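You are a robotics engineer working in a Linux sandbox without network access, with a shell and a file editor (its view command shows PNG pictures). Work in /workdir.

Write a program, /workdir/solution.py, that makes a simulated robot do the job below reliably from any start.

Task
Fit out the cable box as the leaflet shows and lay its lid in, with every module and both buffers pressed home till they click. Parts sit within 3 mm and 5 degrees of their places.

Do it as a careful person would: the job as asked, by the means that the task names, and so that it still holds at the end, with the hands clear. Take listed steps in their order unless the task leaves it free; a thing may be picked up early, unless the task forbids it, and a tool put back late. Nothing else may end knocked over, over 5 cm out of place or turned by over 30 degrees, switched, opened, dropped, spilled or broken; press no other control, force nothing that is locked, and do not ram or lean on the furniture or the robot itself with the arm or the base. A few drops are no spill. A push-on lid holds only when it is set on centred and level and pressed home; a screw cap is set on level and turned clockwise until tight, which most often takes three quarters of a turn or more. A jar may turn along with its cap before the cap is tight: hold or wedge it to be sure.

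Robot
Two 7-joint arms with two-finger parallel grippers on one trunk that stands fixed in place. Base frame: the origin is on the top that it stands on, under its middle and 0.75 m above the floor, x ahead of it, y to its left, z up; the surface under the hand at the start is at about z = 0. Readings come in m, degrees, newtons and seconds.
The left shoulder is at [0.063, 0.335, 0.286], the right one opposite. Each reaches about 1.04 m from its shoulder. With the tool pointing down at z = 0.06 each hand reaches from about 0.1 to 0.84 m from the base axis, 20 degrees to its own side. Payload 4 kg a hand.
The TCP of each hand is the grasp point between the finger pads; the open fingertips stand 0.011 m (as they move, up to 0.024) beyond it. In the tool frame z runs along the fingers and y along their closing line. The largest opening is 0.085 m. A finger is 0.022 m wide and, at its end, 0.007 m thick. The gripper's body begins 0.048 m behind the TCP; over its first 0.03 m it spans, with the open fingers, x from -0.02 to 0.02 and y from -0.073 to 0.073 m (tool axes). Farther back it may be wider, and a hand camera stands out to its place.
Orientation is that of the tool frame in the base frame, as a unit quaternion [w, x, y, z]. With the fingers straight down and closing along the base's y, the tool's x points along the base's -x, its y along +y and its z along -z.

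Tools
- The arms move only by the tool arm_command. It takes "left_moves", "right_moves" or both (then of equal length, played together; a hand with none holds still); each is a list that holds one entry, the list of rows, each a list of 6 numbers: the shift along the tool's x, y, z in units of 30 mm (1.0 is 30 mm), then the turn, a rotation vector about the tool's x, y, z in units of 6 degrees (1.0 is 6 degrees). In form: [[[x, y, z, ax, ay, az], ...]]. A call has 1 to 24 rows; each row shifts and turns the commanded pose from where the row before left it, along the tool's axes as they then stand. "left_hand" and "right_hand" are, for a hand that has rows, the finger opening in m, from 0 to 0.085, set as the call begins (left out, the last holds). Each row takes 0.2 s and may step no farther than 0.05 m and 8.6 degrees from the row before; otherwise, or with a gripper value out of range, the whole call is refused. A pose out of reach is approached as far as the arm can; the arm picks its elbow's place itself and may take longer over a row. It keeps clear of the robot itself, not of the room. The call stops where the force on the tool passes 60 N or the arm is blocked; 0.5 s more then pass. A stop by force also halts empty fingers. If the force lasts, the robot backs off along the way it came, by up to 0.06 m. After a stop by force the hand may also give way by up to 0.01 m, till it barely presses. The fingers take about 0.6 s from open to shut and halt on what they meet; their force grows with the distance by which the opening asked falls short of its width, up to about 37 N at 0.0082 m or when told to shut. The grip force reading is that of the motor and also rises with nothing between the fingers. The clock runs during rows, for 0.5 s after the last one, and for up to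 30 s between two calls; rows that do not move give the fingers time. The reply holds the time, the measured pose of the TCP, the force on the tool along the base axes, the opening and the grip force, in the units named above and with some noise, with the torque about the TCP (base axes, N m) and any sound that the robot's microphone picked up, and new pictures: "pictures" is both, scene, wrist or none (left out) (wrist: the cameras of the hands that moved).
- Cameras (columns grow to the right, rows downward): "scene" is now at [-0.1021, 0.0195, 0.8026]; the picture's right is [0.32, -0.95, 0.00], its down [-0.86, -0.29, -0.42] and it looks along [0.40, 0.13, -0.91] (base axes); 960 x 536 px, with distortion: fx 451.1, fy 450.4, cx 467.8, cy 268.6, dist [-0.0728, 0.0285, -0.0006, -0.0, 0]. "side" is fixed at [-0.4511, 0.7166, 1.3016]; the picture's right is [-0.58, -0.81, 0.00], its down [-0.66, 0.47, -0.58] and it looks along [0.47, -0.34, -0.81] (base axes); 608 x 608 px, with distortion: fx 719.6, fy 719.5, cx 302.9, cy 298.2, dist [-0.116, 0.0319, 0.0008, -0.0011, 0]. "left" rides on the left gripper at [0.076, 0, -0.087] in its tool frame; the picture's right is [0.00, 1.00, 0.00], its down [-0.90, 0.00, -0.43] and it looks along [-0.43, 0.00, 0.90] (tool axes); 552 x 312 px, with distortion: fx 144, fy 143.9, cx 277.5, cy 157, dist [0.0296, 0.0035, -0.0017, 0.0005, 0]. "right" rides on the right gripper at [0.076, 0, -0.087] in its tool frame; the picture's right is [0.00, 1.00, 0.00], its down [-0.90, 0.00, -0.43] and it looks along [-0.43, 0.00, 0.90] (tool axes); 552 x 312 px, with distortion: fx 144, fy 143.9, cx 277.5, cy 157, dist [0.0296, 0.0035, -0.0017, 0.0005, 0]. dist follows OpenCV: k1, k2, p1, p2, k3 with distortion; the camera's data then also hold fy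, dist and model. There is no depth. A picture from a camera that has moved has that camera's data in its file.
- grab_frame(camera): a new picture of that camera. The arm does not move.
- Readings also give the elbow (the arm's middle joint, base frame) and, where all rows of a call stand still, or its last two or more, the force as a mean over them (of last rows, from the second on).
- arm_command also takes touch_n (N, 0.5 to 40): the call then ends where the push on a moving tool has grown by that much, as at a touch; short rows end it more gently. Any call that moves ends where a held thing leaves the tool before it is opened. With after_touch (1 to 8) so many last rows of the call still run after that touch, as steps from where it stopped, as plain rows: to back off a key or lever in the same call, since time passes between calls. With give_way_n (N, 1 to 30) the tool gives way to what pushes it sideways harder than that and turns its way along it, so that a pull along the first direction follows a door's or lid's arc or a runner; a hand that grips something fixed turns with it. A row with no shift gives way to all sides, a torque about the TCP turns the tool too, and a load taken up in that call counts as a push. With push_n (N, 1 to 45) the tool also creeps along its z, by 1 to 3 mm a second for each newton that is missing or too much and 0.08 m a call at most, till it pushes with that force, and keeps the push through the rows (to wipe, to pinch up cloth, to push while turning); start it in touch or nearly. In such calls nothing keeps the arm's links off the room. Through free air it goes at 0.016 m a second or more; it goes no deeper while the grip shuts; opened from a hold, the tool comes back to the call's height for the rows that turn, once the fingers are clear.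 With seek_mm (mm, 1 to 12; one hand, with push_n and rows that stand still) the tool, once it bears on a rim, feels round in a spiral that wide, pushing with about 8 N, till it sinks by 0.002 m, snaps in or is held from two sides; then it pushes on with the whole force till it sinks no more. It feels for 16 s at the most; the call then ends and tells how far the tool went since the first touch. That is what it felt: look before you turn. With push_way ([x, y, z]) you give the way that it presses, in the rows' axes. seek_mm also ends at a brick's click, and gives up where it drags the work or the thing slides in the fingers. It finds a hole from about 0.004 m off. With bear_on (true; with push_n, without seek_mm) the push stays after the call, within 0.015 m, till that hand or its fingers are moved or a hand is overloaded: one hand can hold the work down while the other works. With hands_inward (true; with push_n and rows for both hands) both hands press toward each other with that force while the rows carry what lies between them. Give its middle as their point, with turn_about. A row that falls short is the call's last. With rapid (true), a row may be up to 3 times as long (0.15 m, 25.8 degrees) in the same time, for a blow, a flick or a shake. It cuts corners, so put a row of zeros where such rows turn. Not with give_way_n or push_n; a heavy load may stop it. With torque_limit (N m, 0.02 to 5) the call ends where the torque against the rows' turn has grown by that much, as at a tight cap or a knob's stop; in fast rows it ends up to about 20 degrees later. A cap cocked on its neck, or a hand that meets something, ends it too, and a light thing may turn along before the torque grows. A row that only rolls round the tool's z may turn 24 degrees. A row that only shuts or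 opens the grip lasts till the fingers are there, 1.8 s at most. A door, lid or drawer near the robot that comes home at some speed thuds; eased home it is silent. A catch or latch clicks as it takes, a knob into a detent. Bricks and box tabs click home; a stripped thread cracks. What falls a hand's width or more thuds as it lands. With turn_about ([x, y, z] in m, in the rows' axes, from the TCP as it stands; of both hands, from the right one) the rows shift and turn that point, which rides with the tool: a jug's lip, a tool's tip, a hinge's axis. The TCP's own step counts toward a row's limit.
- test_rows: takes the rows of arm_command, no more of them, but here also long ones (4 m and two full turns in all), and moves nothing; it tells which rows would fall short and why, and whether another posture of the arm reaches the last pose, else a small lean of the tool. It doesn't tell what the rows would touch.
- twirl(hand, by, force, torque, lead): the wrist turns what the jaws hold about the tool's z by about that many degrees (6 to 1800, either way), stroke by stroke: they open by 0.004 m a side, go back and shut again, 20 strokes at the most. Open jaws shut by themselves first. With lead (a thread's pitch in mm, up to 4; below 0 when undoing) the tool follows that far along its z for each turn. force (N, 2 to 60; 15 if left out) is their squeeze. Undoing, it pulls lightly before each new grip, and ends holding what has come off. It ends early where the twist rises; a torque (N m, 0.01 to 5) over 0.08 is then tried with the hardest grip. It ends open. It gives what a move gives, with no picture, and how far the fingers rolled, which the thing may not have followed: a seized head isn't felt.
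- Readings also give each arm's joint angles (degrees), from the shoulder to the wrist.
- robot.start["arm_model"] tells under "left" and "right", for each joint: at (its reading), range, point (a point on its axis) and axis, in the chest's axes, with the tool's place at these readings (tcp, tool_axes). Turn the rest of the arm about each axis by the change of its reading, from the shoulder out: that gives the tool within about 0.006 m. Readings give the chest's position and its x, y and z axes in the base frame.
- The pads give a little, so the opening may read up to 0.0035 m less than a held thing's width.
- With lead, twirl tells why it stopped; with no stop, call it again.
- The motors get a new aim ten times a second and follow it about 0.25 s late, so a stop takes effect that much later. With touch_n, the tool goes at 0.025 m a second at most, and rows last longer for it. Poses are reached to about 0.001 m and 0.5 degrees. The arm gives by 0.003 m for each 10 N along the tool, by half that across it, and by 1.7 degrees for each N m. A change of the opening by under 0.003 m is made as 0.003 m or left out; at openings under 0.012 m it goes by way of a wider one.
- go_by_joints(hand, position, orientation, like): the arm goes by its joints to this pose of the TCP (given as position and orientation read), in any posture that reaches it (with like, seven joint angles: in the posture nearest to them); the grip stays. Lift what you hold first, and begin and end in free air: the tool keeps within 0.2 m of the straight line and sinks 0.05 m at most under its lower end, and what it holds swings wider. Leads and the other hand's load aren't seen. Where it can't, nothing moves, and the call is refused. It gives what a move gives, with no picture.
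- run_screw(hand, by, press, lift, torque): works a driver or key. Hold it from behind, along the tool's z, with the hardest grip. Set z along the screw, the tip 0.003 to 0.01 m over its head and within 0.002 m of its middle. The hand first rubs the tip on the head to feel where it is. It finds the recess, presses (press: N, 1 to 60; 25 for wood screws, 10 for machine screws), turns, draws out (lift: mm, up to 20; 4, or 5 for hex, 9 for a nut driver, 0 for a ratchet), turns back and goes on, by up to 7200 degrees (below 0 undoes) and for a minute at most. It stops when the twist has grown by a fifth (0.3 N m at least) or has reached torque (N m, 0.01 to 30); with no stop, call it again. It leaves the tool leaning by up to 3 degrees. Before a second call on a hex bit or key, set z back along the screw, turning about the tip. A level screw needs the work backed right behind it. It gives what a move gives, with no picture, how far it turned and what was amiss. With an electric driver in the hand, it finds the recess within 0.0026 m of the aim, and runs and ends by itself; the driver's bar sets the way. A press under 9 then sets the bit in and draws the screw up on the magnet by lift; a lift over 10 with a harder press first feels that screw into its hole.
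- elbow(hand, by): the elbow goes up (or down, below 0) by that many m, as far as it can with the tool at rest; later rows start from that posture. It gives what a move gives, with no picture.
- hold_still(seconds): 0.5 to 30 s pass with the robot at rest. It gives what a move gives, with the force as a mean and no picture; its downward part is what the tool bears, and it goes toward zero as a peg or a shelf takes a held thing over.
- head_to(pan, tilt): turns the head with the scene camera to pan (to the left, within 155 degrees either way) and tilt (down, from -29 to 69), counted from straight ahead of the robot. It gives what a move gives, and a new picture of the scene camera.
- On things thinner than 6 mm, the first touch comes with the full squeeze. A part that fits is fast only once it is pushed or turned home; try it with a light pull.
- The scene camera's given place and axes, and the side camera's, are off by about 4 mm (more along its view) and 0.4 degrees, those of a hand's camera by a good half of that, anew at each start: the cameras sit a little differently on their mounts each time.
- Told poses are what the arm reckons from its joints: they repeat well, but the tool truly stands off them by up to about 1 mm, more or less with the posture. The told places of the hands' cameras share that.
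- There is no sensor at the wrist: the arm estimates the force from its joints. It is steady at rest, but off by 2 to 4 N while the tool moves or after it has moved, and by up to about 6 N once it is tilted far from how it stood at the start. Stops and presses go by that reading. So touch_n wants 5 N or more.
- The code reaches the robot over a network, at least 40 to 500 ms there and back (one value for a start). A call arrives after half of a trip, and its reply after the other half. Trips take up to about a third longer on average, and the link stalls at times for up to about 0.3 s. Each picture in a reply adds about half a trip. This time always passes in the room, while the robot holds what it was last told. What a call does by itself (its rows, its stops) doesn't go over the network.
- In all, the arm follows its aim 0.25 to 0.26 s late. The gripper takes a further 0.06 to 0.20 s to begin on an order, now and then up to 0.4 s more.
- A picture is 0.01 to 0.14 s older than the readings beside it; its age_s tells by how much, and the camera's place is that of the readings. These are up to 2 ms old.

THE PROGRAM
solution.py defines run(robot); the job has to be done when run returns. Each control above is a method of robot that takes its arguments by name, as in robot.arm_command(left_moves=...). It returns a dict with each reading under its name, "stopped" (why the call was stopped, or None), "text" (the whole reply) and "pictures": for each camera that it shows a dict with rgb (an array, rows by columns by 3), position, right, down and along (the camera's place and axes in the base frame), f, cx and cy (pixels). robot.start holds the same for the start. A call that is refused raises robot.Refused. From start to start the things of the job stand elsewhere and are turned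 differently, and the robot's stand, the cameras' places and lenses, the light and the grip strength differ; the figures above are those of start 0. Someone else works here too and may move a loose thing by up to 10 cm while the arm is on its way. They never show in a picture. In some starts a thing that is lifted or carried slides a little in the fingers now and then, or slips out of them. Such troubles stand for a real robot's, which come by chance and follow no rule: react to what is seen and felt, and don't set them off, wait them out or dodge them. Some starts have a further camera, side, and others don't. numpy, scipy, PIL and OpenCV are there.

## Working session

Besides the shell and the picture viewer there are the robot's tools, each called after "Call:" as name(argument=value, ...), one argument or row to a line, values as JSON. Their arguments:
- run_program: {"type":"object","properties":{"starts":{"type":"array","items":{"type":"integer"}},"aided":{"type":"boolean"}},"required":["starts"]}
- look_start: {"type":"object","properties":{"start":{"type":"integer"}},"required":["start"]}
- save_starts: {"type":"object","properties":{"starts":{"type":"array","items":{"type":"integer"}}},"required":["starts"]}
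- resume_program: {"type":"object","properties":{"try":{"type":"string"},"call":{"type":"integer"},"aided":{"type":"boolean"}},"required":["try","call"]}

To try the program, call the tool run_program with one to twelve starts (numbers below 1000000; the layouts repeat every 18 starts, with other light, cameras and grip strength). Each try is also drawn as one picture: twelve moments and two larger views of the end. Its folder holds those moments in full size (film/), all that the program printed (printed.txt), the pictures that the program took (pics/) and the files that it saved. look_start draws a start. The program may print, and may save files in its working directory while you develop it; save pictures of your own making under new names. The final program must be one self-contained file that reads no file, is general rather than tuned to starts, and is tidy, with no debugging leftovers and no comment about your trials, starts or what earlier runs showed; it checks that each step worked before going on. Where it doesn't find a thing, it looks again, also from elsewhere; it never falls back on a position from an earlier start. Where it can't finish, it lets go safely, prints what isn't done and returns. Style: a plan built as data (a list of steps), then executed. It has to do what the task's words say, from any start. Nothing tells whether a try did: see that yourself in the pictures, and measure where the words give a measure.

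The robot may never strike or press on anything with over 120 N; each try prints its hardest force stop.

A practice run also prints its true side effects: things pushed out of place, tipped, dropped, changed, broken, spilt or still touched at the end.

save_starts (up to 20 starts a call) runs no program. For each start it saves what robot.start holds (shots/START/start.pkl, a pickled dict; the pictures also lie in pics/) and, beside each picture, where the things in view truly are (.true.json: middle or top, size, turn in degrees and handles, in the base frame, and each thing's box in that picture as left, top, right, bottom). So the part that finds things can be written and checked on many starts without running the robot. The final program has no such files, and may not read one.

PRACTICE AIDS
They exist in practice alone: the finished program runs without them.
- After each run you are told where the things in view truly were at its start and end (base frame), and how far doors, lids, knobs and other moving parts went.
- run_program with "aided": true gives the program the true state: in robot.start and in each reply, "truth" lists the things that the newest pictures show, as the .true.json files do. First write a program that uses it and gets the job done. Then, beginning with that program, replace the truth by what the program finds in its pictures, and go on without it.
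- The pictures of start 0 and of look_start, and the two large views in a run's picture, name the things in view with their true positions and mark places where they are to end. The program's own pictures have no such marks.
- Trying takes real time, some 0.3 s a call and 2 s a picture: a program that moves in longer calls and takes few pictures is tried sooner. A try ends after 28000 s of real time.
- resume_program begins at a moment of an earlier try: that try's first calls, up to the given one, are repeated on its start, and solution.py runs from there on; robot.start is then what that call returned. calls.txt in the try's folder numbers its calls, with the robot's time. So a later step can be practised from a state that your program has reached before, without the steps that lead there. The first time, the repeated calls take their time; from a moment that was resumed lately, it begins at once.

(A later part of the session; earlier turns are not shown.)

```bash
cd /workdir && cat src/50_leaflet.py src/52_bench.py src/55_arm.py
```

```text
# ---------------------------------------------------------------- the leaflet, which stands before the wall

LEAFLET_BOARD = shift(0, -0.023, 0.134) @ turn(x=59.7)
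LEAFLET_SHEET = Shape(block(210, 148.5, (-3, 0)), oblong(210, 148.5, 0))
LEAFLET_SOLIDS = block(213, 150, (-70, 1)).moved(LEAFLET_BOARD) + block(213, (-25, 100), (0, 120))
WALL = block(3000, (100, 1000), 3000).moved(turn(z=1.5)).paired("x")
FENCES = block((900, 2000), 3000, 3000).paired("x")
# The drawings on the board: middle, half sizes and slant.
DRAWINGS = ((-153, 68, 43, 19, -11), (-52, 68, 43, 19, -11), (38, 63, 40, 22, -11), (150, 67, 40, 18, -11),
            (-155, -19, 43, 23, -11), (-53, -20, 42, 19, -11), (47, -19, 42, 23, -11),
            (-103, -99, 61, 26, -12), (98, -103, 81, 33, 0), (-120, 137, 80, 8, 0))


def inked(points):
    """1 for points of the board that lie in a drawing, -1 for those on bare paper."""
    drawings = joined(block(width, height, 50).moved(shift(x * MM, y * MM) @ turn(z=slant))
                      for x, y, width, height, slant in DRAWINGS)
    return np.clip(-drawings.gaps(points) / (8 * MM), -1, 1)


def find_leaflet(views):
    """The leaflet's pose, or None."""
    board = Chart(pose(), (-0.2, 0.201), (-0.14, 0.141), 0.01).grid
    ink, points = inked(board), carry(LEAFLET_BOARD, board)
    greys = [view.shades().mean(2) for view in views]
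    chart = Chart(pose(), (-0.1, 1.0), (-0.8, 0.8), 0.008)

    def darkness(view, grey, grid):
        laid = sample(grey, view.pixels(grid))
        paper = cv2.dilate(cv2.blur(laid, (2, 2)), np.ones((13, 13)))
        return view.sees(grid) * np.clip((paper - laid - 0.2) / 0.1, -1, 1)

    def agreement(place):
        total, spread = 0, carry(place, points)
        for view, grey in zip(views, greys):
            seen = view.sees(spread)
            if seen.mean() > 0.1 and unit(within(place @ LEAFLET_BOARD, view.eye))[2] > 0.15:
                laid = sample(grey, view.pixels(spread))[seen]
                dark = np.tanh((np.percentile(laid, 75) - laid - 0.25) / 0.2)
                match = unit(dark - dark.mean()) @ unit(ink[seen] - ink[seen].mean())
                total += max(match, 0) ** 2 * np.sqrt(seen.mean())
        return total

    layers = [(sum(darkness(view, grey, chart.points(row[0, 2])) for view, grey in zip(views, greys)), row, values)
              for row, values in zip(points[1::2], ink[1::2])]
    place = max(chart.sweep(layers, 0, 2), key=agreement)
    for _ in range(4):
        place = max((place @ shift(x * 3 * MM, y * 3 * MM) @ turn(z=yaw)
                     for x, y, yaw in itertools.product((0, -1, 1), repeat=3)), key=agreement)
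    return place if agreement(place) > 0.3 else None
# ---------------------------------------------------------------- what is known of the table

TABLE_X, TABLE_Y = (-0.6, 0.6), (-0.7, 0.1)


@dataclass(eq=False)
class Thing:
    kind: Kind
    place: np.ndarray = field(default_factory=pose)
    found: bool = False
    fitted: bool = False

    @property
    def shape(self):
        return self.kind.shape

    @property
    def middle(self):
        return carry(self.place, self.shape.middle)


class Bench:
    """The table and the things on it. The table's extent is counted from the leaflet."""

    def __init__(self, kinds):
        self.things = [Thing(kind, fitted=kind is BOX) for kind in kinds]
        self.leaflet = None
        self.height = 0.0
        self.mounts = defaultdict(pose)

    @property
    def floor(self):
        """How low the arms may go: a thing that is not found may stand anywhere."""
        return self.height + 2.5 * max((thing.shape.middle[2] for thing in self.things if not thing.found), default=0)

    @property
    def host(self):
        """The box or, once it is on, the frame."""
        return self.the(FRAME if self.the(FRAME).fitted else BOX)

    def the(self, kind):
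        return next(thing for thing in self.things if thing.kind is kind)

    def loose(self, kind, place):
        """The part of a kind, not yet fitted, that lies nearest to a place."""
        return min((thing for thing in self.things if thing.kind is kind and not thing.fitted),
                   key=lambda thing: (not thing.found, apart(thing.place, place)))

    @contextmanager
    def supposing(self):
        """Let things be moved in thought alone."""
        states = [(thing.place, thing.found, thing.fitted) for thing in self.things]
        yield
        for thing, state in zip(self.things, states):
            thing.place, thing.found, thing.fitted = state

    def aloft(self, shape, place):
        """Whether a shape in this pose lies on something other than just the table."""
        flat = any(place[2, :3] @ (rest @ like)[2, :3] > 0.99 for rest in shape.rests for like in shape.likes)
        return not flat or shape.solids.bottoms(place) > self.height + 2 * MM

    def known(self, but=()):
        return [thing for thing in self.things if thing.found and thing not in but]

    def company(self, thing):
        """A thing and all that moves with it."""
        return [other for other in self.things if other is thing or (other.fitted and thing.fitted)]

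    def solids(self, but=()):
        return joined(thing.shape.solids.moved(thing.place) for thing in self.known(but))

    def furniture(self):
        """The leaflet, the wall, and the rest of the room past either end of the table."""
        return Solids() if self.leaflet is None else (LEAFLET_SOLIDS + WALL + FENCES).moved(self.leaflet)

    def peril(self, points):
        """How bad it would be to drop a thing from these points: from high up, or near the table's edge."""
        x, y, _ = np.moveaxis(within(self.leaflet, points), -1, 0)
        border, fall = np.min([x - TABLE_X[0], TABLE_X[1] - x, y - TABLE_Y[0]], 0), points[..., 2] - self.height
        return 8 * ramp(border, 0.12 + np.abs(fall), 0) + 2 * ramp(fall, 0.14, 0.35)

    def chart(self, cell, border=0.0):
        return Chart(self.leaflet, np.add(TABLE_X, (border, -border)), np.add(TABLE_Y, (border, -border)), cell)

    def move(self, thing, place):
        change = place @ inverse(thing.place)
        for other in self.company(thing):
            other.place, other.found = place if other is thing else change @ other.place, True

    def lose(self, thing):
        for other in self.company(thing):
            other.found = False

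    def level(self, height):
        """Note the table's height; all things go up or down with it."""
        for thing in self.known():
            thing.place = raised(thing.place, height - self.height)
        self.height = height
# ---------------------------------------------------------------- the robot

WIDE_OPEN = 0.085
STILL = [0.0] * 6
TOUCH, GENTLE, FIRM, HARDEST = 6, 12, (25, 40), 56
# How far beside the elbow the line of the hardest push may pass before the elbow gives up.
ELBOW_LEVER = 0.22


class Refusal(Trouble):
    """The robot has refused a call, and nothing has moved."""


class Body:
    """The link to the robot, its newest readings and its cameras."""

    def __init__(self, robot, bench):
        self.robot, self.bench, self.reading, self.clicks = robot, bench, robot.start, 0
        chest = pose(robot.start["chest position"], np.transpose(robot.start["chest axes"]))
        self.arms = [Arm(name, Chain(robot.start["arm_model"][name], chest), self) for name in HANDS]
        self.fixed_cameras = [camera for camera in robot.start["pictures"] if camera not in HANDS]

    def call(self, control, **arguments):
        try:
            reply = getattr(self.robot, control)(**arguments)
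        except self.robot.Refused as refusal:
            raise Refusal(f"the robot refused {control}: {refusal}") from None
        if "left_position" in reply:
            self.reading = reply
        sounds = " ".join(line for line in reply["text"].splitlines() if line.startswith("heard"))
        self.clicks += ("snap" in sounds or "click" in sounds) - ("pop" in sounds)
        return reply

    def stand(self):
        return MAST + joined(foot_solids(arm.chain) for arm in self.arms)

    def blinds(self, but=()):
        """What stands on the table and may hide things."""
        return self.stand() + LEAFLET_SOLIDS.moved(self.bench.leaflet) + self.bench.solids(but)

    def free_arms(self):
        """The arms that may move: while one holds a thing, only that one."""
        return [arm for arm in self.arms if not arm.other.held]

    def views(self, reply):
        robot = self.stand() + joined(arm.solids() for arm in self.arms)
        return [View(camera, picture, self.bench.mounts, robot) for camera, picture in reply["pictures"].items()]

    def overview(self):
        """New views of the cameras that stand in the room."""
        return [view for camera in self.fixed_cameras for view in self.views(self.call("grab_frame", camera=camera))]


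class Arm:
    """One arm with its gripper. While it works, the other stands upright and out of the way."""

    def __init__(self, name, chain, body):
        self.name, self.chain, self.body = name, chain, body
        self.held = self.hold = self.grasp = None
        self.failures = []

    def read(self, name):
        return np.array(self.body.reading[f"{self.name}_{name}"])

    @property
    def tool(self):
        return pose(self.read("position"), Rotation.from_quat(np.roll(self.read("orientation"), -1)).as_matrix())

    @property
    def opening(self):
        return float(np.clip(self.read("grip_width"), 0, WIDE_OPEN))

    @property
    def other(self):
        return next(arm for arm in self.body.arms if arm is not self)

    @property
    def parked(self):
        return self.tool[2, 3] > 1.1

    def solids(self):
        return link_solids(self.chain, self.read("joint angles")) + hand_solids(self.opening).moved(self.tool)

    def clearance(self, without=None, other=None):
        """The room as this arm finds it without a thing, and with the other arm parked unless its solids are given."""
        bench, idle = self.body.bench, self.other
        other = other or link_solids(idle.chain, idle.read("joint angles") if idle.parked else idle.parking())
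        moving = without or self.held
        room = (self.body.stand() + other + bench.furniture() + bench.solids(bench.company(moving) if moving else ()))
        load = self.held.shape.solids.moved(self.hold) if self.held else Solids()
        return Clearance(self.chain, room, bench.floor, hand_solids(self.opening) + load)

    def misgivings(self, tool):
        """A cost for each time that work has failed in about this pose."""
        return sum(1.5 for failure in self.failures if apart(failure, tool) < 0.02
                   and np.trace(failure[:3, :3].T @ tool[:3, :3]) > 2.85)

    def parking(self):
        """The nearest upright posture that is well clear of the wall."""
        now, bench = self.read("joint angles"), self.body.bench
        postures = np.array([folded(swing, fold, np.clip(now[6], -90, 90))
                             for fold in UPRIGHT_FOLDS for swing in range(-150, 151, 15)])
        gaps = Clearance(self.chain, MAST + bench.furniture(), bench.floor, hand_solids(WIDE_OPEN)).of_arm(postures)
        return postures[np.argmin(np.abs(postures[:, 0] - now[0]) + 3 * postures[:, 1] - 30 * gaps / MM)]

    def command(self, control, **arguments):
        reply = self.body.call(control, **arguments)
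        if self.held:
            self.body.bench.move(self.held, self.tool @ self.hold)
            narrowed = self.grasp.width - self.opening > min(6 * MM, 0.6 * self.grasp.squeeze)
            if narrowed or "left the tool" in (reply["stopped"] or ""):
                name, self.held.found, self.held = self.held.kind.name, False, None
                raise Trouble(f"the {name} slipped out of the fingers")
        return reply

    def rows(self, rows, opening=None, **options):
        if opening is not None:
            options[f"{self.name}_hand"] = float(np.clip(opening, 0, WIDE_OPEN))
        return self.command("arm_command", **{f"{self.name}_moves": [rows]}, **options)

    def rows_by(self, goals, step):
        """The rows that lead straight from pose to pose."""
        tools = [self.tool]
        for goal in goals:
            tools += between(tools[-1], goal, step, 6)
        return [np.append(within(last, new[:3, 3]) / (30 * MM), twist(last, new) / 6).tolist()
                for last, new in zip(tools, tools[1:])]

    def reaches(self, goals):
        reply = self.body.call("test_rows", **{f"{self.name}_moves": [self.rows_by(goals, 20 * MM)[:24]]})
        return "fall short" not in reply["text"]

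    def glide(self, goal, step=12 * MM, **options):
        """Move the tool straight to a pose, in rows of at most this step. Tells whether it was stopped."""
        rows = self.rows_by([goal], step)
        return any(self.rows(rows[first:first + 24], **options)["stopped"] for first in range(0, len(rows), 24))

    def feel(self, goal, step=1.5 * MM):
        """Glide towards a pose till the tool meets something. Tells whether it did, as two stops in one place show."""
        stop = None
        while self.glide(goal, step, touch_n=TOUCH):
            if stop is not None and apart(stop, self.tool) < 0.8 * MM:
                return True
            stop = self.tool
        return False

    def press(self, force):
        """Press straight down till the force is reached; the robot then eases off by itself."""
        self.glide(raised(self.tool, -force * 1.15 * MM), force * 0.05 * MM, touch_n=force)

    def bear_down(self):
        """Press down till a click is heard or the force is as high as it may be, then ease off. The push grows
        by small steps and gives way sideways, as far as the elbow allows, which keeps the part from jamming."""
        def row(way):
            return np.append(way @ self.tool[:3, :3] / (30 * MM), STILL[3:]).tolist()

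        clicks, slack, ways = self.body.clicks, self.read("ft_force"), []
        while self.body.clicks <= clicks and len(ways) < 32 and np.linalg.norm(self.read("ft_force")) < HARDEST:
            force = self.read("ft_force") - slack
            lever = np.linalg.norm(np.cross(self.read("position") - self.read("elbow"), unit(force)))
            ways.append(np.append(force[:2] / 4 * (lever < ELBOW_LEVER), min(force[2] / 6 - 6, -1.6)) * MM)
            if self.rows([row(ways[-1])])["stopped"]:
                return
        self.rows([row(-np.sum(ways, 0) / 5)] * 5)

    def seek(self):
        """Feel round for the opening that the held thing is to sink into."""
        self.rows([STILL] * 2, push_n=10, seek_mm=4, push_way=(-self.tool[2, :3]).tolist())

    def spread(self, opening):
        self.rows([STILL], opening)

    def ready_fingers(self, opening):
        """Set the empty fingers to an opening, away from everything if they might meet something here."""
        before, clearance = self.opening, self.clearance()
        clearance.hand = joined(hand_solids(width) for width in np.linspace(before, opening, 7))
        if abs(opening - before) > MM and clearance.of_hand(self.tool) < MARGIN / 2:
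            self.park()
        self.spread(opening)
        if self.opening > 1.1 * opening + 1.5 * MM:
            self.spread(before)
            raise Trouble(f"something is between the {self.name} fingers")

    def release(self, opening):
        self.held = None
        self.spread(opening)

    def look(self):
        return self.body.views(self.rows([STILL], pictures="wrist"))[0]

    def park(self):
        if not self.parked:
            self.follow(self.parking())

    def travel(self, posture):
        self.other.park()
        self.follow(posture)

    def follow(self, goal):
        """Go to a posture by a route that is clear of everything known."""
        care = {"peril": self.body.bench.peril, "strays": 2} if self.held else {}
        route = self.clearance(other=self.other.solids()).route(self.read("joint angles"), goal, **care)
        for start, end in zip(route, route[1:]):
            self.hop(start, end)

    def hop(self, start, end):
        """Move the joints evenly, in pieces that the robot accepts and along which the tool keeps near a line."""
        tools = self.chain.forward(np.linspace(start, end, 9))[0]
        path, orientation = tools[:, :3, 3], np.roll(Rotation.from_matrix(tools[-1, :3, :3]).as_quat(), 1)
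        sag = min(path[0, 2], path[-1, 2]) - path[:, 2].min()
        if np.linalg.norm(path - np.linspace(path[0], path[-1], 9), axis=1).max() < 0.16 and sag < 0.03:
            with suppress(Refusal):
                reply = self.command("go_by_joints", hand=self.name, position=path[-1].tolist(),
                                     orientation=orientation.tolist(), like=end.tolist())
                if reply["stopped"]:
                    raise Trouble(f"the {self.name} arm was stopped on its way: {reply['stopped']}")
                return
        if np.abs(end - start).max() > 8:
            self.hop(start, (start + end) / 2)
            self.hop((start + end) / 2, end)
        elif self.glide(tools[-1]):
            raise Trouble(f"the {self.name} arm was stopped on its way")
```

```bash
cd /workdir && cat src/60_survey.py src/62_search.py
```

```text
# ---------------------------------------------------------------- where to look from

HAND_CAMERA = pose((0.076, 0, -0.087), np.transpose([(0, 1, 0), (-0.9026, 0, -0.4305), (-0.4305, 0, 0.9026)]))
SURVEY_HEIGHT = 0.17


def in_sight(tool, points, blinds):
    """Which points a hand's camera would show well, clear of its fingers."""
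    camera = tool @ HAND_CAMERA
    x, y, z = within(camera, points).T
    shown = (np.abs(x) < 1.45 * z) & (y > -0.9 * z) & (y < 0.06 * z) & (x * x + y * y + z * z < 0.39 ** 2)
    shown[shown] = ~blinds.hide(camera[:3, 3], points[shown])
    return shown


def survey(body, earlier=(), around=None):
    """Views that cover the table, or its part around a point, above all where the earlier ones do not."""
    bench, blinds = body.bench, body.blinds()
    cells = bench.chart(0.025, 0.02).points(bench.height + 0.01).reshape(-1, 3)
    cells = cells[blinds.gaps(cells) > 0.012]
    if around is not None:
        cells = cells[np.linalg.norm((cells - around)[:, :2], axis=1) < 0.17]
    need = np.where(within(bench.leaflet, cells)[:, 1] < -0.06, 1.0, 0.3)
    for view in earlier:
        shown = view.sees(cells) & (view.grain(cells) < 2.7 * MM) & ~blinds.hide(view.eye, cells)
        need[shown] *= 0.6
    tools = np.array([pose(point) @ turn(z=yaw) @ DOWN for yaw in range(0, 360, 45)
                      for point in bench.chart(0.09, 0.02).points(bench.height + SURVEY_HEIGHT).reshape(-1, 3)])
    stands = []
    for arm in body.free_arms():
        clearance = arm.clearance()
        postures, costs = clearance.postures(tools[:, None])
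        usable = np.flatnonzero(costs < 1)
        stands += [(arm, postures[index], costs[index], in_sight(tools[index], cells, blinds))
                   for index in usable[clearance.of_hand(tools[usable]) > 0.035]]
    chosen, enough = [], 0.006 * need.sum()
    while stands and len(chosen) < (12 if around is None else 4):
        arm, posture, _, shown = max(stands, key=lambda stand: need[stand[3]].sum() * (1 - 0.4 * stand[2]))
        if need[shown].sum() <= enough:
            break
        need[shown] *= 0.2
        chosen.append((arm, posture))
        stands = [stand for stand in stands if stand[0] is not arm or np.abs(stand[1] - posture).max() > 20]
    views = []
    for arm in sorted(body.arms, key=lambda arm: arm.parked):
        postures = sorted((posture for owner, posture in chosen if owner is arm), key=lambda posture: posture[0])
        for posture in postures:
            with suppress(Trouble):
                arm.travel(posture)
                views.append(arm.look())
    return views


def close_views(body, middle, radius, blinds, count=2):
    """Views from nearby of what lies round a point, each from another side."""
    options = np.array(list(itertools.product(range(0, 360, 30), (0, 20, -20, 45, -45), (0, 0.7, -0.7),
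                                              np.array([0.135, 0.18, 0.24, 0.33]) + 0.55 * radius)))
    tools = np.array([pose(middle) @ turn(z=yaw) @ turn(y=lean) @ DOWN
                      @ pose(-carry(HAND_CAMERA, unit(np.array([aside, -0.15, 1])) * distance))
                      for yaw, lean, aside, distance in options])
    eyes = (tools @ HAND_CAMERA)[:, :3, 3]
    sights = unit(eyes - middle)
    hidden = np.mean([blinds.hide(middle + (spoke + (0, 0, 0.1)) * radius / 2, eyes) for spoke in spokes(6)], 0)
    faults = (10 * options[:, 3] + 0.6 * np.abs(options[:, 2]) + np.abs(options[:, 1]) / 90 + 6 * hidden
              + 3 * np.abs(sights[:, 2] - 0.87))
    stands = []
    for arm in body.free_arms():
        clearance = arm.clearance()
        postures, costs = clearance.postures(tools[:, None])
        costs += faults + 0.7 * (not arm.other.parked) + np.abs(postures - arm.read("joint angles")).max(1) / 300
        usable = np.flatnonzero(np.isfinite(costs))
        stands += [(costs[index], sights[index], arm, postures[index])
                   for index in usable[clearance.of_hand(tools[usable]) > 1.2 * MARGIN]]
    views = []
    for _ in range(count + 2):
        if not stands or len(views) == count:
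            break
        _, sight, arm, posture = min(stands, key=lambda stand: stand[0])
        stands = [(cost + 3 * ramp(other @ sight, 0.75, 1) + 0.5 * (owner is not arm), other, owner, angles)
                  for cost, other, owner, angles in stands]
        with suppress(Trouble):
            arm.travel(posture)
            views.append(arm.look())
    return views
# ---------------------------------------------------------------- finding things in views

random = np.random.default_rng(0)
OVERLAP = 8 * MM
# In different lights: how bright a buffer's side is against the table, and how much brighter its top.
BUFFER_LIGHTS = ((0.85, 0.35), (0.7, 0.2), (0.7, 0.08))


def tinted(colour, tints):
    """From 0 to 1, how well tints, the logarithms of colours over the table's, go with a colour's name."""
    red, green, blue = np.moveaxis(tints, -1, 0)
    if colour == "red":
        return ramp(red - green, 0.35, 0.6)
    if colour == "blue":
        return ramp(blue - red, 0.35, 0.6)
    if colour == "wood":
        return ramp(red - blue, 0.2, 0.35) * ramp(red - green, 0.55, 0.4)
    plain = ramp(np.abs(red - blue), 0.45, 0.3)
    return plain * ramp(green, *{"black": (-0.4, -0.85), "pale": (-1.6, -1.2), "white": (-0.95, -0.6)}[colour])


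def standing_out(values, reach):
    """By how much each cell of a map exceeds its surroundings, where it is not part of a line or a border."""
    sides = [ndimage.shift(values, spoke[:2] * reach, order=0, mode="nearest") for spoke in spokes(24)]
    return values - np.minimum(sides[:12], sides[12:]).max(0)


def buffer_shades(axes, points, sight):
    """How bright a buffer and its shadow look past points round its middle, in each light and for each of its axes."""
    axes = axes[:, None].astype("f")
    offsets = points.astype("f") + axes * 9 * MM
    rise, along = axes @ sight.astype("f") + 1e-6, np.einsum("nij,nij->ni", offsets, axes)
    across, run = offsets - along[..., None] * axes, sight.astype("f") - rise[..., None] * axes
    pace = (run ** 2).sum(2) + 1e-6
    passing = -np.einsum("nij,nij->ni", across, run) / pace
    miss = np.einsum("nij,nij->ni", across, across) - passing ** 2 * pace
    offsets -= axes * 12 * MM
    ground = offsets - sight.astype("f") * (offsets[..., 2:] + 6 * MM) / np.float32(sight[2])
    shadows = 1 - 0.4 * np.minimum((7.5 * MM) ** 2 / np.einsum("nij,nij->ni", ground, ground), 1)
    nearest, shades = np.full(shadows.shape, np.inf, "f"), shadows
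    for (radius, (low, high)), light in zip(BUFFER_DRUMS, (0.95, 1)):
        chord = np.sqrt(np.maximum((radius * MM) ** 2 - miss, 0) / pace)
        middle, span = ((low + high) / 2 * MM - along) / rise, (high - low) / 2 * MM / np.abs(rise)
        enter = np.maximum(passing - chord, middle - span)
        hit = enter < np.minimum(np.minimum(passing + chord, middle + span), nearest)
        upward = np.where(enter > middle - span, (across[..., 2] + enter * run[..., 2]) / (radius * MM),
                          -np.sign(rise) * axes[..., 2])
        shades = np.where(hit, [light * (side + gain * np.clip(upward, -1, 1)) for side, gain in BUFFER_LIGHTS], shades)
        nearest = np.where(hit, enter, nearest)
    return np.log(shades)


def best(guesses):
    return max(guesses, key=lambda guess: guess.score)


def strewn(shape, place, scatter, blinds, table):
    """Random poses in which a shape that drops from about a place first meets something other than the table."""
    count, middle = int(12000 + scatter / MM * 1200), carry(place, shape.middle)
    seeds = np.tile(place, (count, 1, 1))
    if len(shape.rests) > 1:
        seeds[:, :3, :3] = spins((0, 0, 1), random.uniform(0, 2 * np.pi, count)) @ random.choice(shape.rests, count)[:, :3, :3]
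    tumbles = random.normal(0, 0.25, (count, 3)) * random.choice((0.1, 1, 2, 4, 8)[:1 + len(shape.rests)], (count, 1))
    seeds[:, :3, :3] = Rotation.from_rotvec(tumbles).as_matrix() @ seeds[:, :3, :3]
    seeds[:, :3, 3] = random.normal(middle, scatter * random.choice((0.2, 1, 1), (count, 1))) - seeds[:, :3, :3] @ shape.middle
    chart, sky = Chart(pose(middle), (-0.3, 0.3), (-0.3, 0.3), 2 * MM), middle + (0, 0, 99)
    relief = sky[2] - (sky[2] - table) * np.minimum(blinds.reach(sky, chart.points(table) - sky), 1)
    points = shape.sketch[0][:80, 0].astype("f") @ seeds[:, :3, :3].transpose(0, 2, 1).astype("f") + seeds[:, None, :3, 3].astype("f")
    columns, rows = np.clip((points[..., :2] - middle[:2] + 0.3) / chart.cell + 0.5, 0, len(relief) - 1).astype(int).T
    lifts = (relief[rows, columns].T - points[..., 2]).max(1)
    lifts -= random.uniform(0, 0.6 * min(shape.radius, 0.03), count) * random.choice((0, 0, 1), count)
    seeds[:, 2, 3] += lifts
    return seeds[(lifts + points[..., 2].min(1) > table + 1.5 * MM) & (seeds[:, 2, 3] < table + 0.12)]


class Evidence:
    """Views, with all else that is known to stand in them, against which many poses of a thing are scored at once."""

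    def __init__(self, body, views, thing):
        bench, blinds = body.bench, body.blinds(body.bench.company(thing))
        self.bench, self.blinds, self.depths, self.tints, self.fields = bench, blinds, {}, {}, {}
        self.decoys = [] if thing.found or not thing.kind.colour else bench.known()
        table = bench.chart(0.015, 0.03).points(bench.height)
        for view in views:
            self.depths[view] = np.minimum(view.robot_depths, view.depths(blinds) + 2 * MM)
            bare = table[view.sees(table, self.depths[view])]
            if len(bare) > 5:
                shades = view.shades()
                self.tints[view] = shades - np.percentile(sample(shades, view.pixels(bare)), 60, axis=0).astype("f")
        self.views = list(self.tints)

    def ridges(self, view):
        """A view's edges. In the search for a lost part, those that known things account for count less."""
        if view not in self.fields:
            drawn = np.zeros_like(view.ridges)
            for other in self.decoys:
                edges = other.shape.edges[other.shape.showing(within(other.place, view.eye), other.shape.edges)]
                edges = edges[view.sees(carry(other.place, edges[:, 0]), cv2.dilate(self.depths[view], None) + 4 * MM)]
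                ends = view.pixels(carry(other.place, edges[:, :1] + edges[:, 1:2] * EDGE_STEP * np.array([[-0.5], [0.5]])))
                for (start, end), way in zip(ends.round().astype(int), as_complex(unit(ends[:, 1] - ends[:, 0])) ** 2):
                    cv2.line(drawn, start, end, (float(way.real), float(way.imag)), 3)
            explained = ramp((unit(view.ridges) * drawn).sum(2, keepdims=True), 0.4, 0.8)
            self.fields[view] = view.ridges * (1 - 0.65 * explained).astype("f")
        return self.fields[view]

    def nearest(self, point, count):
        """The views that show a point most finely."""
        points = point + CORNERS * 8 * MM
        shares = {view: view.sees(points, self.depths[view]).mean() for view in self.views}
        return sorted((view for view in self.views if shares[view] >= 0.5),
                      key=lambda view: view.grain(point) / shares[view])[:count]

    def laid(self, chart, height, read):
        """The mean over the views of what `read` makes of their tints, laid on a chart at a height over the table."""
        points, total, weight = chart.points(self.bench.height + height), 0, 0.3
        for view in self.views:
            pixels = view.pixels(points)
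            seen = view.sees(points, self.depths[view], pixels)
            if seen.any():
                share = seen * np.minimum(2.5 * MM / view.grain(points), 1) ** 2
                total, weight = total + share * read(sample(self.tints[view], pixels), seen), weight + share
        return total / weight + np.zeros(points.shape[:2])

    def faint(self, kind, place):
        """Whether this is a buffer on the pale table, where its edges hardly show."""
        return kind is BUFFER and abs(kind.shape.solids.bottoms(place) - self.bench.height) < MM

    def likeness(self, places, view):
        """How well a view agrees with the shades of a buffer on the table, in each of many poses."""
        def detail(patches):
            return (patches - ndimage.gaussian_filter(patches, 2, axes=(1, 2))).reshape(len(patches), -1)

        middles = places[:, :3, 3] + places[:, :3, :3] @ BUFFER.shape.middle
        middles, rows = np.unique(middles.round(5), axis=0, return_inverse=True)
        axes, columns = np.unique(places[:, :3, 2].round(3), axis=0, return_inverse=True)
        sight, steps = unit(middles.mean(0) - view.eye), np.arange(-14, 15) * MM
        side = unit(np.cross(sight, view.place[:3, 1]))
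        patch = steps[:, None, None] * side + steps[:, None] * np.cross(sight, side)
        points, whole = middles[:, None, None] + patch, np.exp(-(np.hypot(steps[:, None], steps) / (13 * MM)) ** 4)
        pixels = view.pixels(points)
        windows = (whole * view.sees(points, self.depths[view] + 4 * MM, pixels)).reshape(len(middles), -1)
        seen = sample(self.tints[view], pixels, cv2.INTER_CUBIC).mean(3)
        seen = unit(windows * detail(np.maximum(seen, np.median(seen) - 0.6)))
        drawn = buffer_shades(axes, patch.reshape(-1, 3), sight).reshape(-1, *whole.shape)
        drawn = detail(ndimage.gaussian_filter(drawn, view.grain(middles[0]) / MM, axes=(1, 2))).T
        matches = (seen * windows) @ drawn / np.sqrt(windows ** 2 @ drawn ** 2 + 1e-9)
        matches = matches.reshape(len(middles), -1, len(axes)).max(1)
        return matches[rows, columns] * ramp(windows.sum(1) / whole.sum(), 0, 0.7)[rows]

    def scores(self, kind, places, views, tolerance):
        """From 0 to 1, how well the views bear out each of many poses."""
        if self.faint(kind, places[0]):
            return np.maximum(np.mean([self.likeness(places, view) for view in views], 0), 0) ** 1.5
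        return self.outlined(kind, places, views, tolerance)

    def outlined(self, kind, places, views, tolerance):
        """How well the views show a part's edges, within a tolerance, and its colour in each of many poses."""
        edges, sights, showing = kind.shape.sketch
        usable = np.flatnonzero(showing.mean(0) > 0.02)[:36 if tolerance > 3 * MM else 180]
        axes, origins = places[:, :3, :3].transpose(0, 2, 1), places[:, None, :3, 3]
        points, ways = edges[usable, 0] @ axes + origins, edges[usable, 1] @ axes * MM
        skin = (0.75 * edges[:20, 0] + 0.25 * kind.shape.middle) @ axes + origins
        total = 0
        for view in views:
            grain = view.grain(origins[0, 0])
            blur = max(tolerance / grain - 0.5, 0.1)
            field = cv2.GaussianBlur(self.ridges(view), (0, 0), blur) * np.float32(np.hypot(1, blur))
            eyes = ((view.eye - origins) @ places[:, :3, :3])[:, 0] - kind.shape.middle
            pixels = view.pixels(points)
            along = as_complex(view.pixels(points + ways) - pixels)
            lengths = np.abs(along) * showing[(eyes @ sights.T).argmax(1)][:, usable]
            shown = lengths * view.sees(points, self.depths[view] + 4 * MM, pixels)
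            match = (as_complex(sample(field, pixels)) * along.conj() / (along + 1e-6)).real
            score = (shown * np.clip(match, -0.3, 1)).sum(1) / (0.7 * shown.sum(1) + 0.3 * lengths.sum(1) + 1e-6)
            if kind.colour:
                pixels = view.pixels(skin)
                seen = view.sees(skin, self.depths[view], pixels)
                agreeing = (seen * tinted(kind.colour, sample(self.tints[view], pixels))).sum(1) / (seen.sum(1) + 0.5)
                score = score * (0.2 + 0.8 * agreeing ** 2)
            total = total + score
        return total / len(views)

    def marked(self, kind, place):
        """How well the views show the marks that tell a part's pose from its twin."""
        if kind is GROMMET:
            points, total = carry(place, kind.marks), 0
            for view in self.views:
                hidden = kind.shape.solids.hide(within(place, view.eye), kind.marks) | ~view.sees(points, self.depths[view])
                pale, dark = sample(self.tints[view], view.pixels(points)).mean(2).T
                total += np.clip(pale - dark - 0.1, -0.2, 0.2) @ ~hidden.any(1)
            return total
        sightings = [Sighting(shape, place, view, self.blinds) for view in self.views
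                     for shape in (kind.shape, Shape(kind.shape.solids, kind.marks))]
        measures = [sighting.measure(place, 2) for sighting in sightings if len(sighting.edges) > 3]
        return sum(np.mean(clear * np.exp(-(misses / 0.7) ** 2)) for _, _, misses, _, clear in measures)

    def hunt(self, kind, seeds, freedom, views, tolerance):
        """Narrow many rough poses down to the one that fits best."""
        shape, places = kind.shape, np.array(seeds)
        free = np.abs(freedom).sum(1) > 0
        while True:
            scores = self.scores(kind, places, views, tolerance)
            places = places[np.argsort(-scores)[:8 * free.sum()]]
            if tolerance < min(MM, shape.radius / 30):
                break
            tolerance *= 0.65 if free.sum() < 6 else 0.8
            copies = np.repeat(places, 4 * free.sum(), 0)
            changes = random.normal(size=(len(copies), 6)) * free * tolerance
            middles = copies[:, :3, :3] @ shape.middle + copies[:, :3, 3] + changes[:, :3]
            copies[:, :3, :3] = Rotation.from_rotvec(changes[:, 3:] / shape.radius).as_matrix() @ copies[:, :3, :3]
            copies[:, :3, 3] = middles - copies[:, :3, :3] @ shape.middle
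            places = np.concatenate([places, copies])
        faint = self.faint(kind, places[0])
        guess = (Guess(shape, places[0], freedom, self.blinds, scores.max()) if faint
                 else fit(shape, places[0], views, freedom, self.blinds, FINE))
        cores = carry(guess.place, shape.solids.balls[shape.solids.balls[:, 3] > 0, :3])
        overlap = -self.blinds.gaps(carry(guess.place, shape.edges[:, 0])).min()
        if overlap < min(OVERLAP, shape.radius / 3) and np.mean(self.blinds.gaps(cores) < 0) < 0.45:
            outline = self.outlined(kind, guess.place[None], views, MM)[0]
            guess.score = guess.support + 0.8 * outline - 0.1 if faint else np.sqrt(max(outline, 0) * guess.support)
        return guess

    def resting(self, kind, spot):
        """The best pose, if any view shows the spot, of a small part that lies about there on whichever face."""
        views = self.nearest(spot, 3)
        if not views:
            return []
        step, reach = kind.shape.radius / 4.5, 6 if kind is BUFFER else 2
        seeds = np.array([pose((spot[0] + x * step, spot[1] + y * step, self.bench.height)) @ turn(z=yaw)
                          for x, y in itertools.product(range(-reach, reach + 1), repeat=2) for yaw in range(0, 360, 15)])
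        guesses = [self.hunt(kind, seeds @ rest, LEVEL, views, 0.6 * step) for rest in kind.shape.rests]
        return [best(guesses)]

    def fallen(self, kind, place):
        """The best poses, each at another spot, of a part that has dropped from a place onto other things."""
        views = self.nearest(np.append(carry(place, kind.shape.middle)[:2], self.bench.height + 0.06), 4)
        guesses = [best([rough] + self.tumbled(kind, rough.place, 6 * MM, self.nearest(rough.middle, 3), 3))
                   for rough in self.tumbled(kind, place, 40 * MM, views, 8)]
        return [guess for guess in guesses if guess is best(
            other for other in guesses if np.linalg.norm(other.middle - guess.middle) < 10 * MM)]

    def tumbled(self, kind, place, scatter, views, count):
        """The best poses, at so many spots, of a part that lies anyhow on other things round about a place."""
        shape, seeds = kind.shape, strewn(kind.shape, place, scatter, self.blinds, self.bench.height)
        if not views or not len(seeds):
            return []
        tolerance, guesses = np.clip(shape.radius / 8, 3.1 * MM, 9 * MM), []
        scores = np.concatenate([self.scores(kind, some, views, tolerance) for some in np.array_split(seeds, 1 + len(seeds) // 5000)])
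        middles = seeds[:, :3, :3] @ shape.middle + seeds[:, :3, 3]
        while len(guesses) < count and scores.max() > 0:
            near = np.linalg.norm(middles - middles[scores.argmax()], axis=1) < 3.5 * tolerance
            guesses.append(self.hunt(kind, seeds[near], FREE, views, tolerance))
            scores[near] = 0
        return guesses

    def spots(self, kind):
        """Places on the table where a small part of this kind may lie, the likeliest first."""
        def cue(tints, seen):
            grey = tints.mean(2)
            if kind.colour == "pale":
                return ramp(np.maximum(ndimage.white_tophat(grey, 7), ndimage.black_tophat(grey, 7)), 0.03, 0.2)
            if kind.colour == "white":
                return ramp(ndimage.morphological_gradient(grey, 5), 0.08, 0.35)
            return tinted(kind.colour, tints)

        chart, size = self.bench.chart(3 * MM, 0.01), kind.shape.radius / (3 * MM)
        height = carry(kind.shape.rests[0], kind.shape.middle)[2] * 1.3
        points = chart.points(self.bench.height + height)
        cues = self.laid(chart, height, cue) * (self.blinds.gaps(points - (0, 0, height / 2)) > height / 2 + 2 * MM)
        blobs = standing_out(cv2.GaussianBlur(cues, (0, 0), size / 4), 1.2 * size + 3)
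        peaks = (blobs == ndimage.maximum_filter(blobs, int(2 * size) + 3)) & (blobs > 0.08)
        return points[peaks][np.argsort(-blobs[peaks])]

    def large(self, kind, freedom, height=0.0):
        """Level poses of the box, the frame or the lid at a height over the table, either way round, the best first."""
        chart, edges = self.bench.chart(4 * MM), kind.shape.edges
        edges = edges[(np.abs(edges[:, 1, 2]) < 0.5) & kind.shape.showing(np.array([0, 0, 9]), edges)]
        levels = np.round(edges[:, 0, 2] / 0.02)
        layers, vacant = [], self.blinds.gaps(chart.points(self.bench.height + 10 * MM)) > 7.5 * MM
        for level in np.unique(levels):
            points, ways, _ = edges[levels == level].transpose(1, 0, 2)
            field = self.laid(chart, height + points[:, 2].mean(), lambda tints, seen: as_complex(ridges(tints, seen)))
            layers.append((ndimage.gaussian_filter(field * vacant, 0.7), points, as_complex(ways) ** 2))
        found = [raised(place, self.bench.height + height) for place in chart.sweep(layers, 2, 3)]
        reverse = next(place for place in found if place[:3, 0] @ found[0][:3, 0] < -0.98)
        guesses = []
        for place in (found[0], found[0] @ turn(z=180), reverse):
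            points = carry(place, edges[:, 0])
            views = sorted(self.views, key=lambda view: -view.sees(points).mean() / view.grain(place[:3, 3]))
            guesses.append(self.hunt(kind, [place] * 40, freedom, views[:5], 6 * MM))
        return sorted(guesses, key=lambda guess: -guess.support)
```

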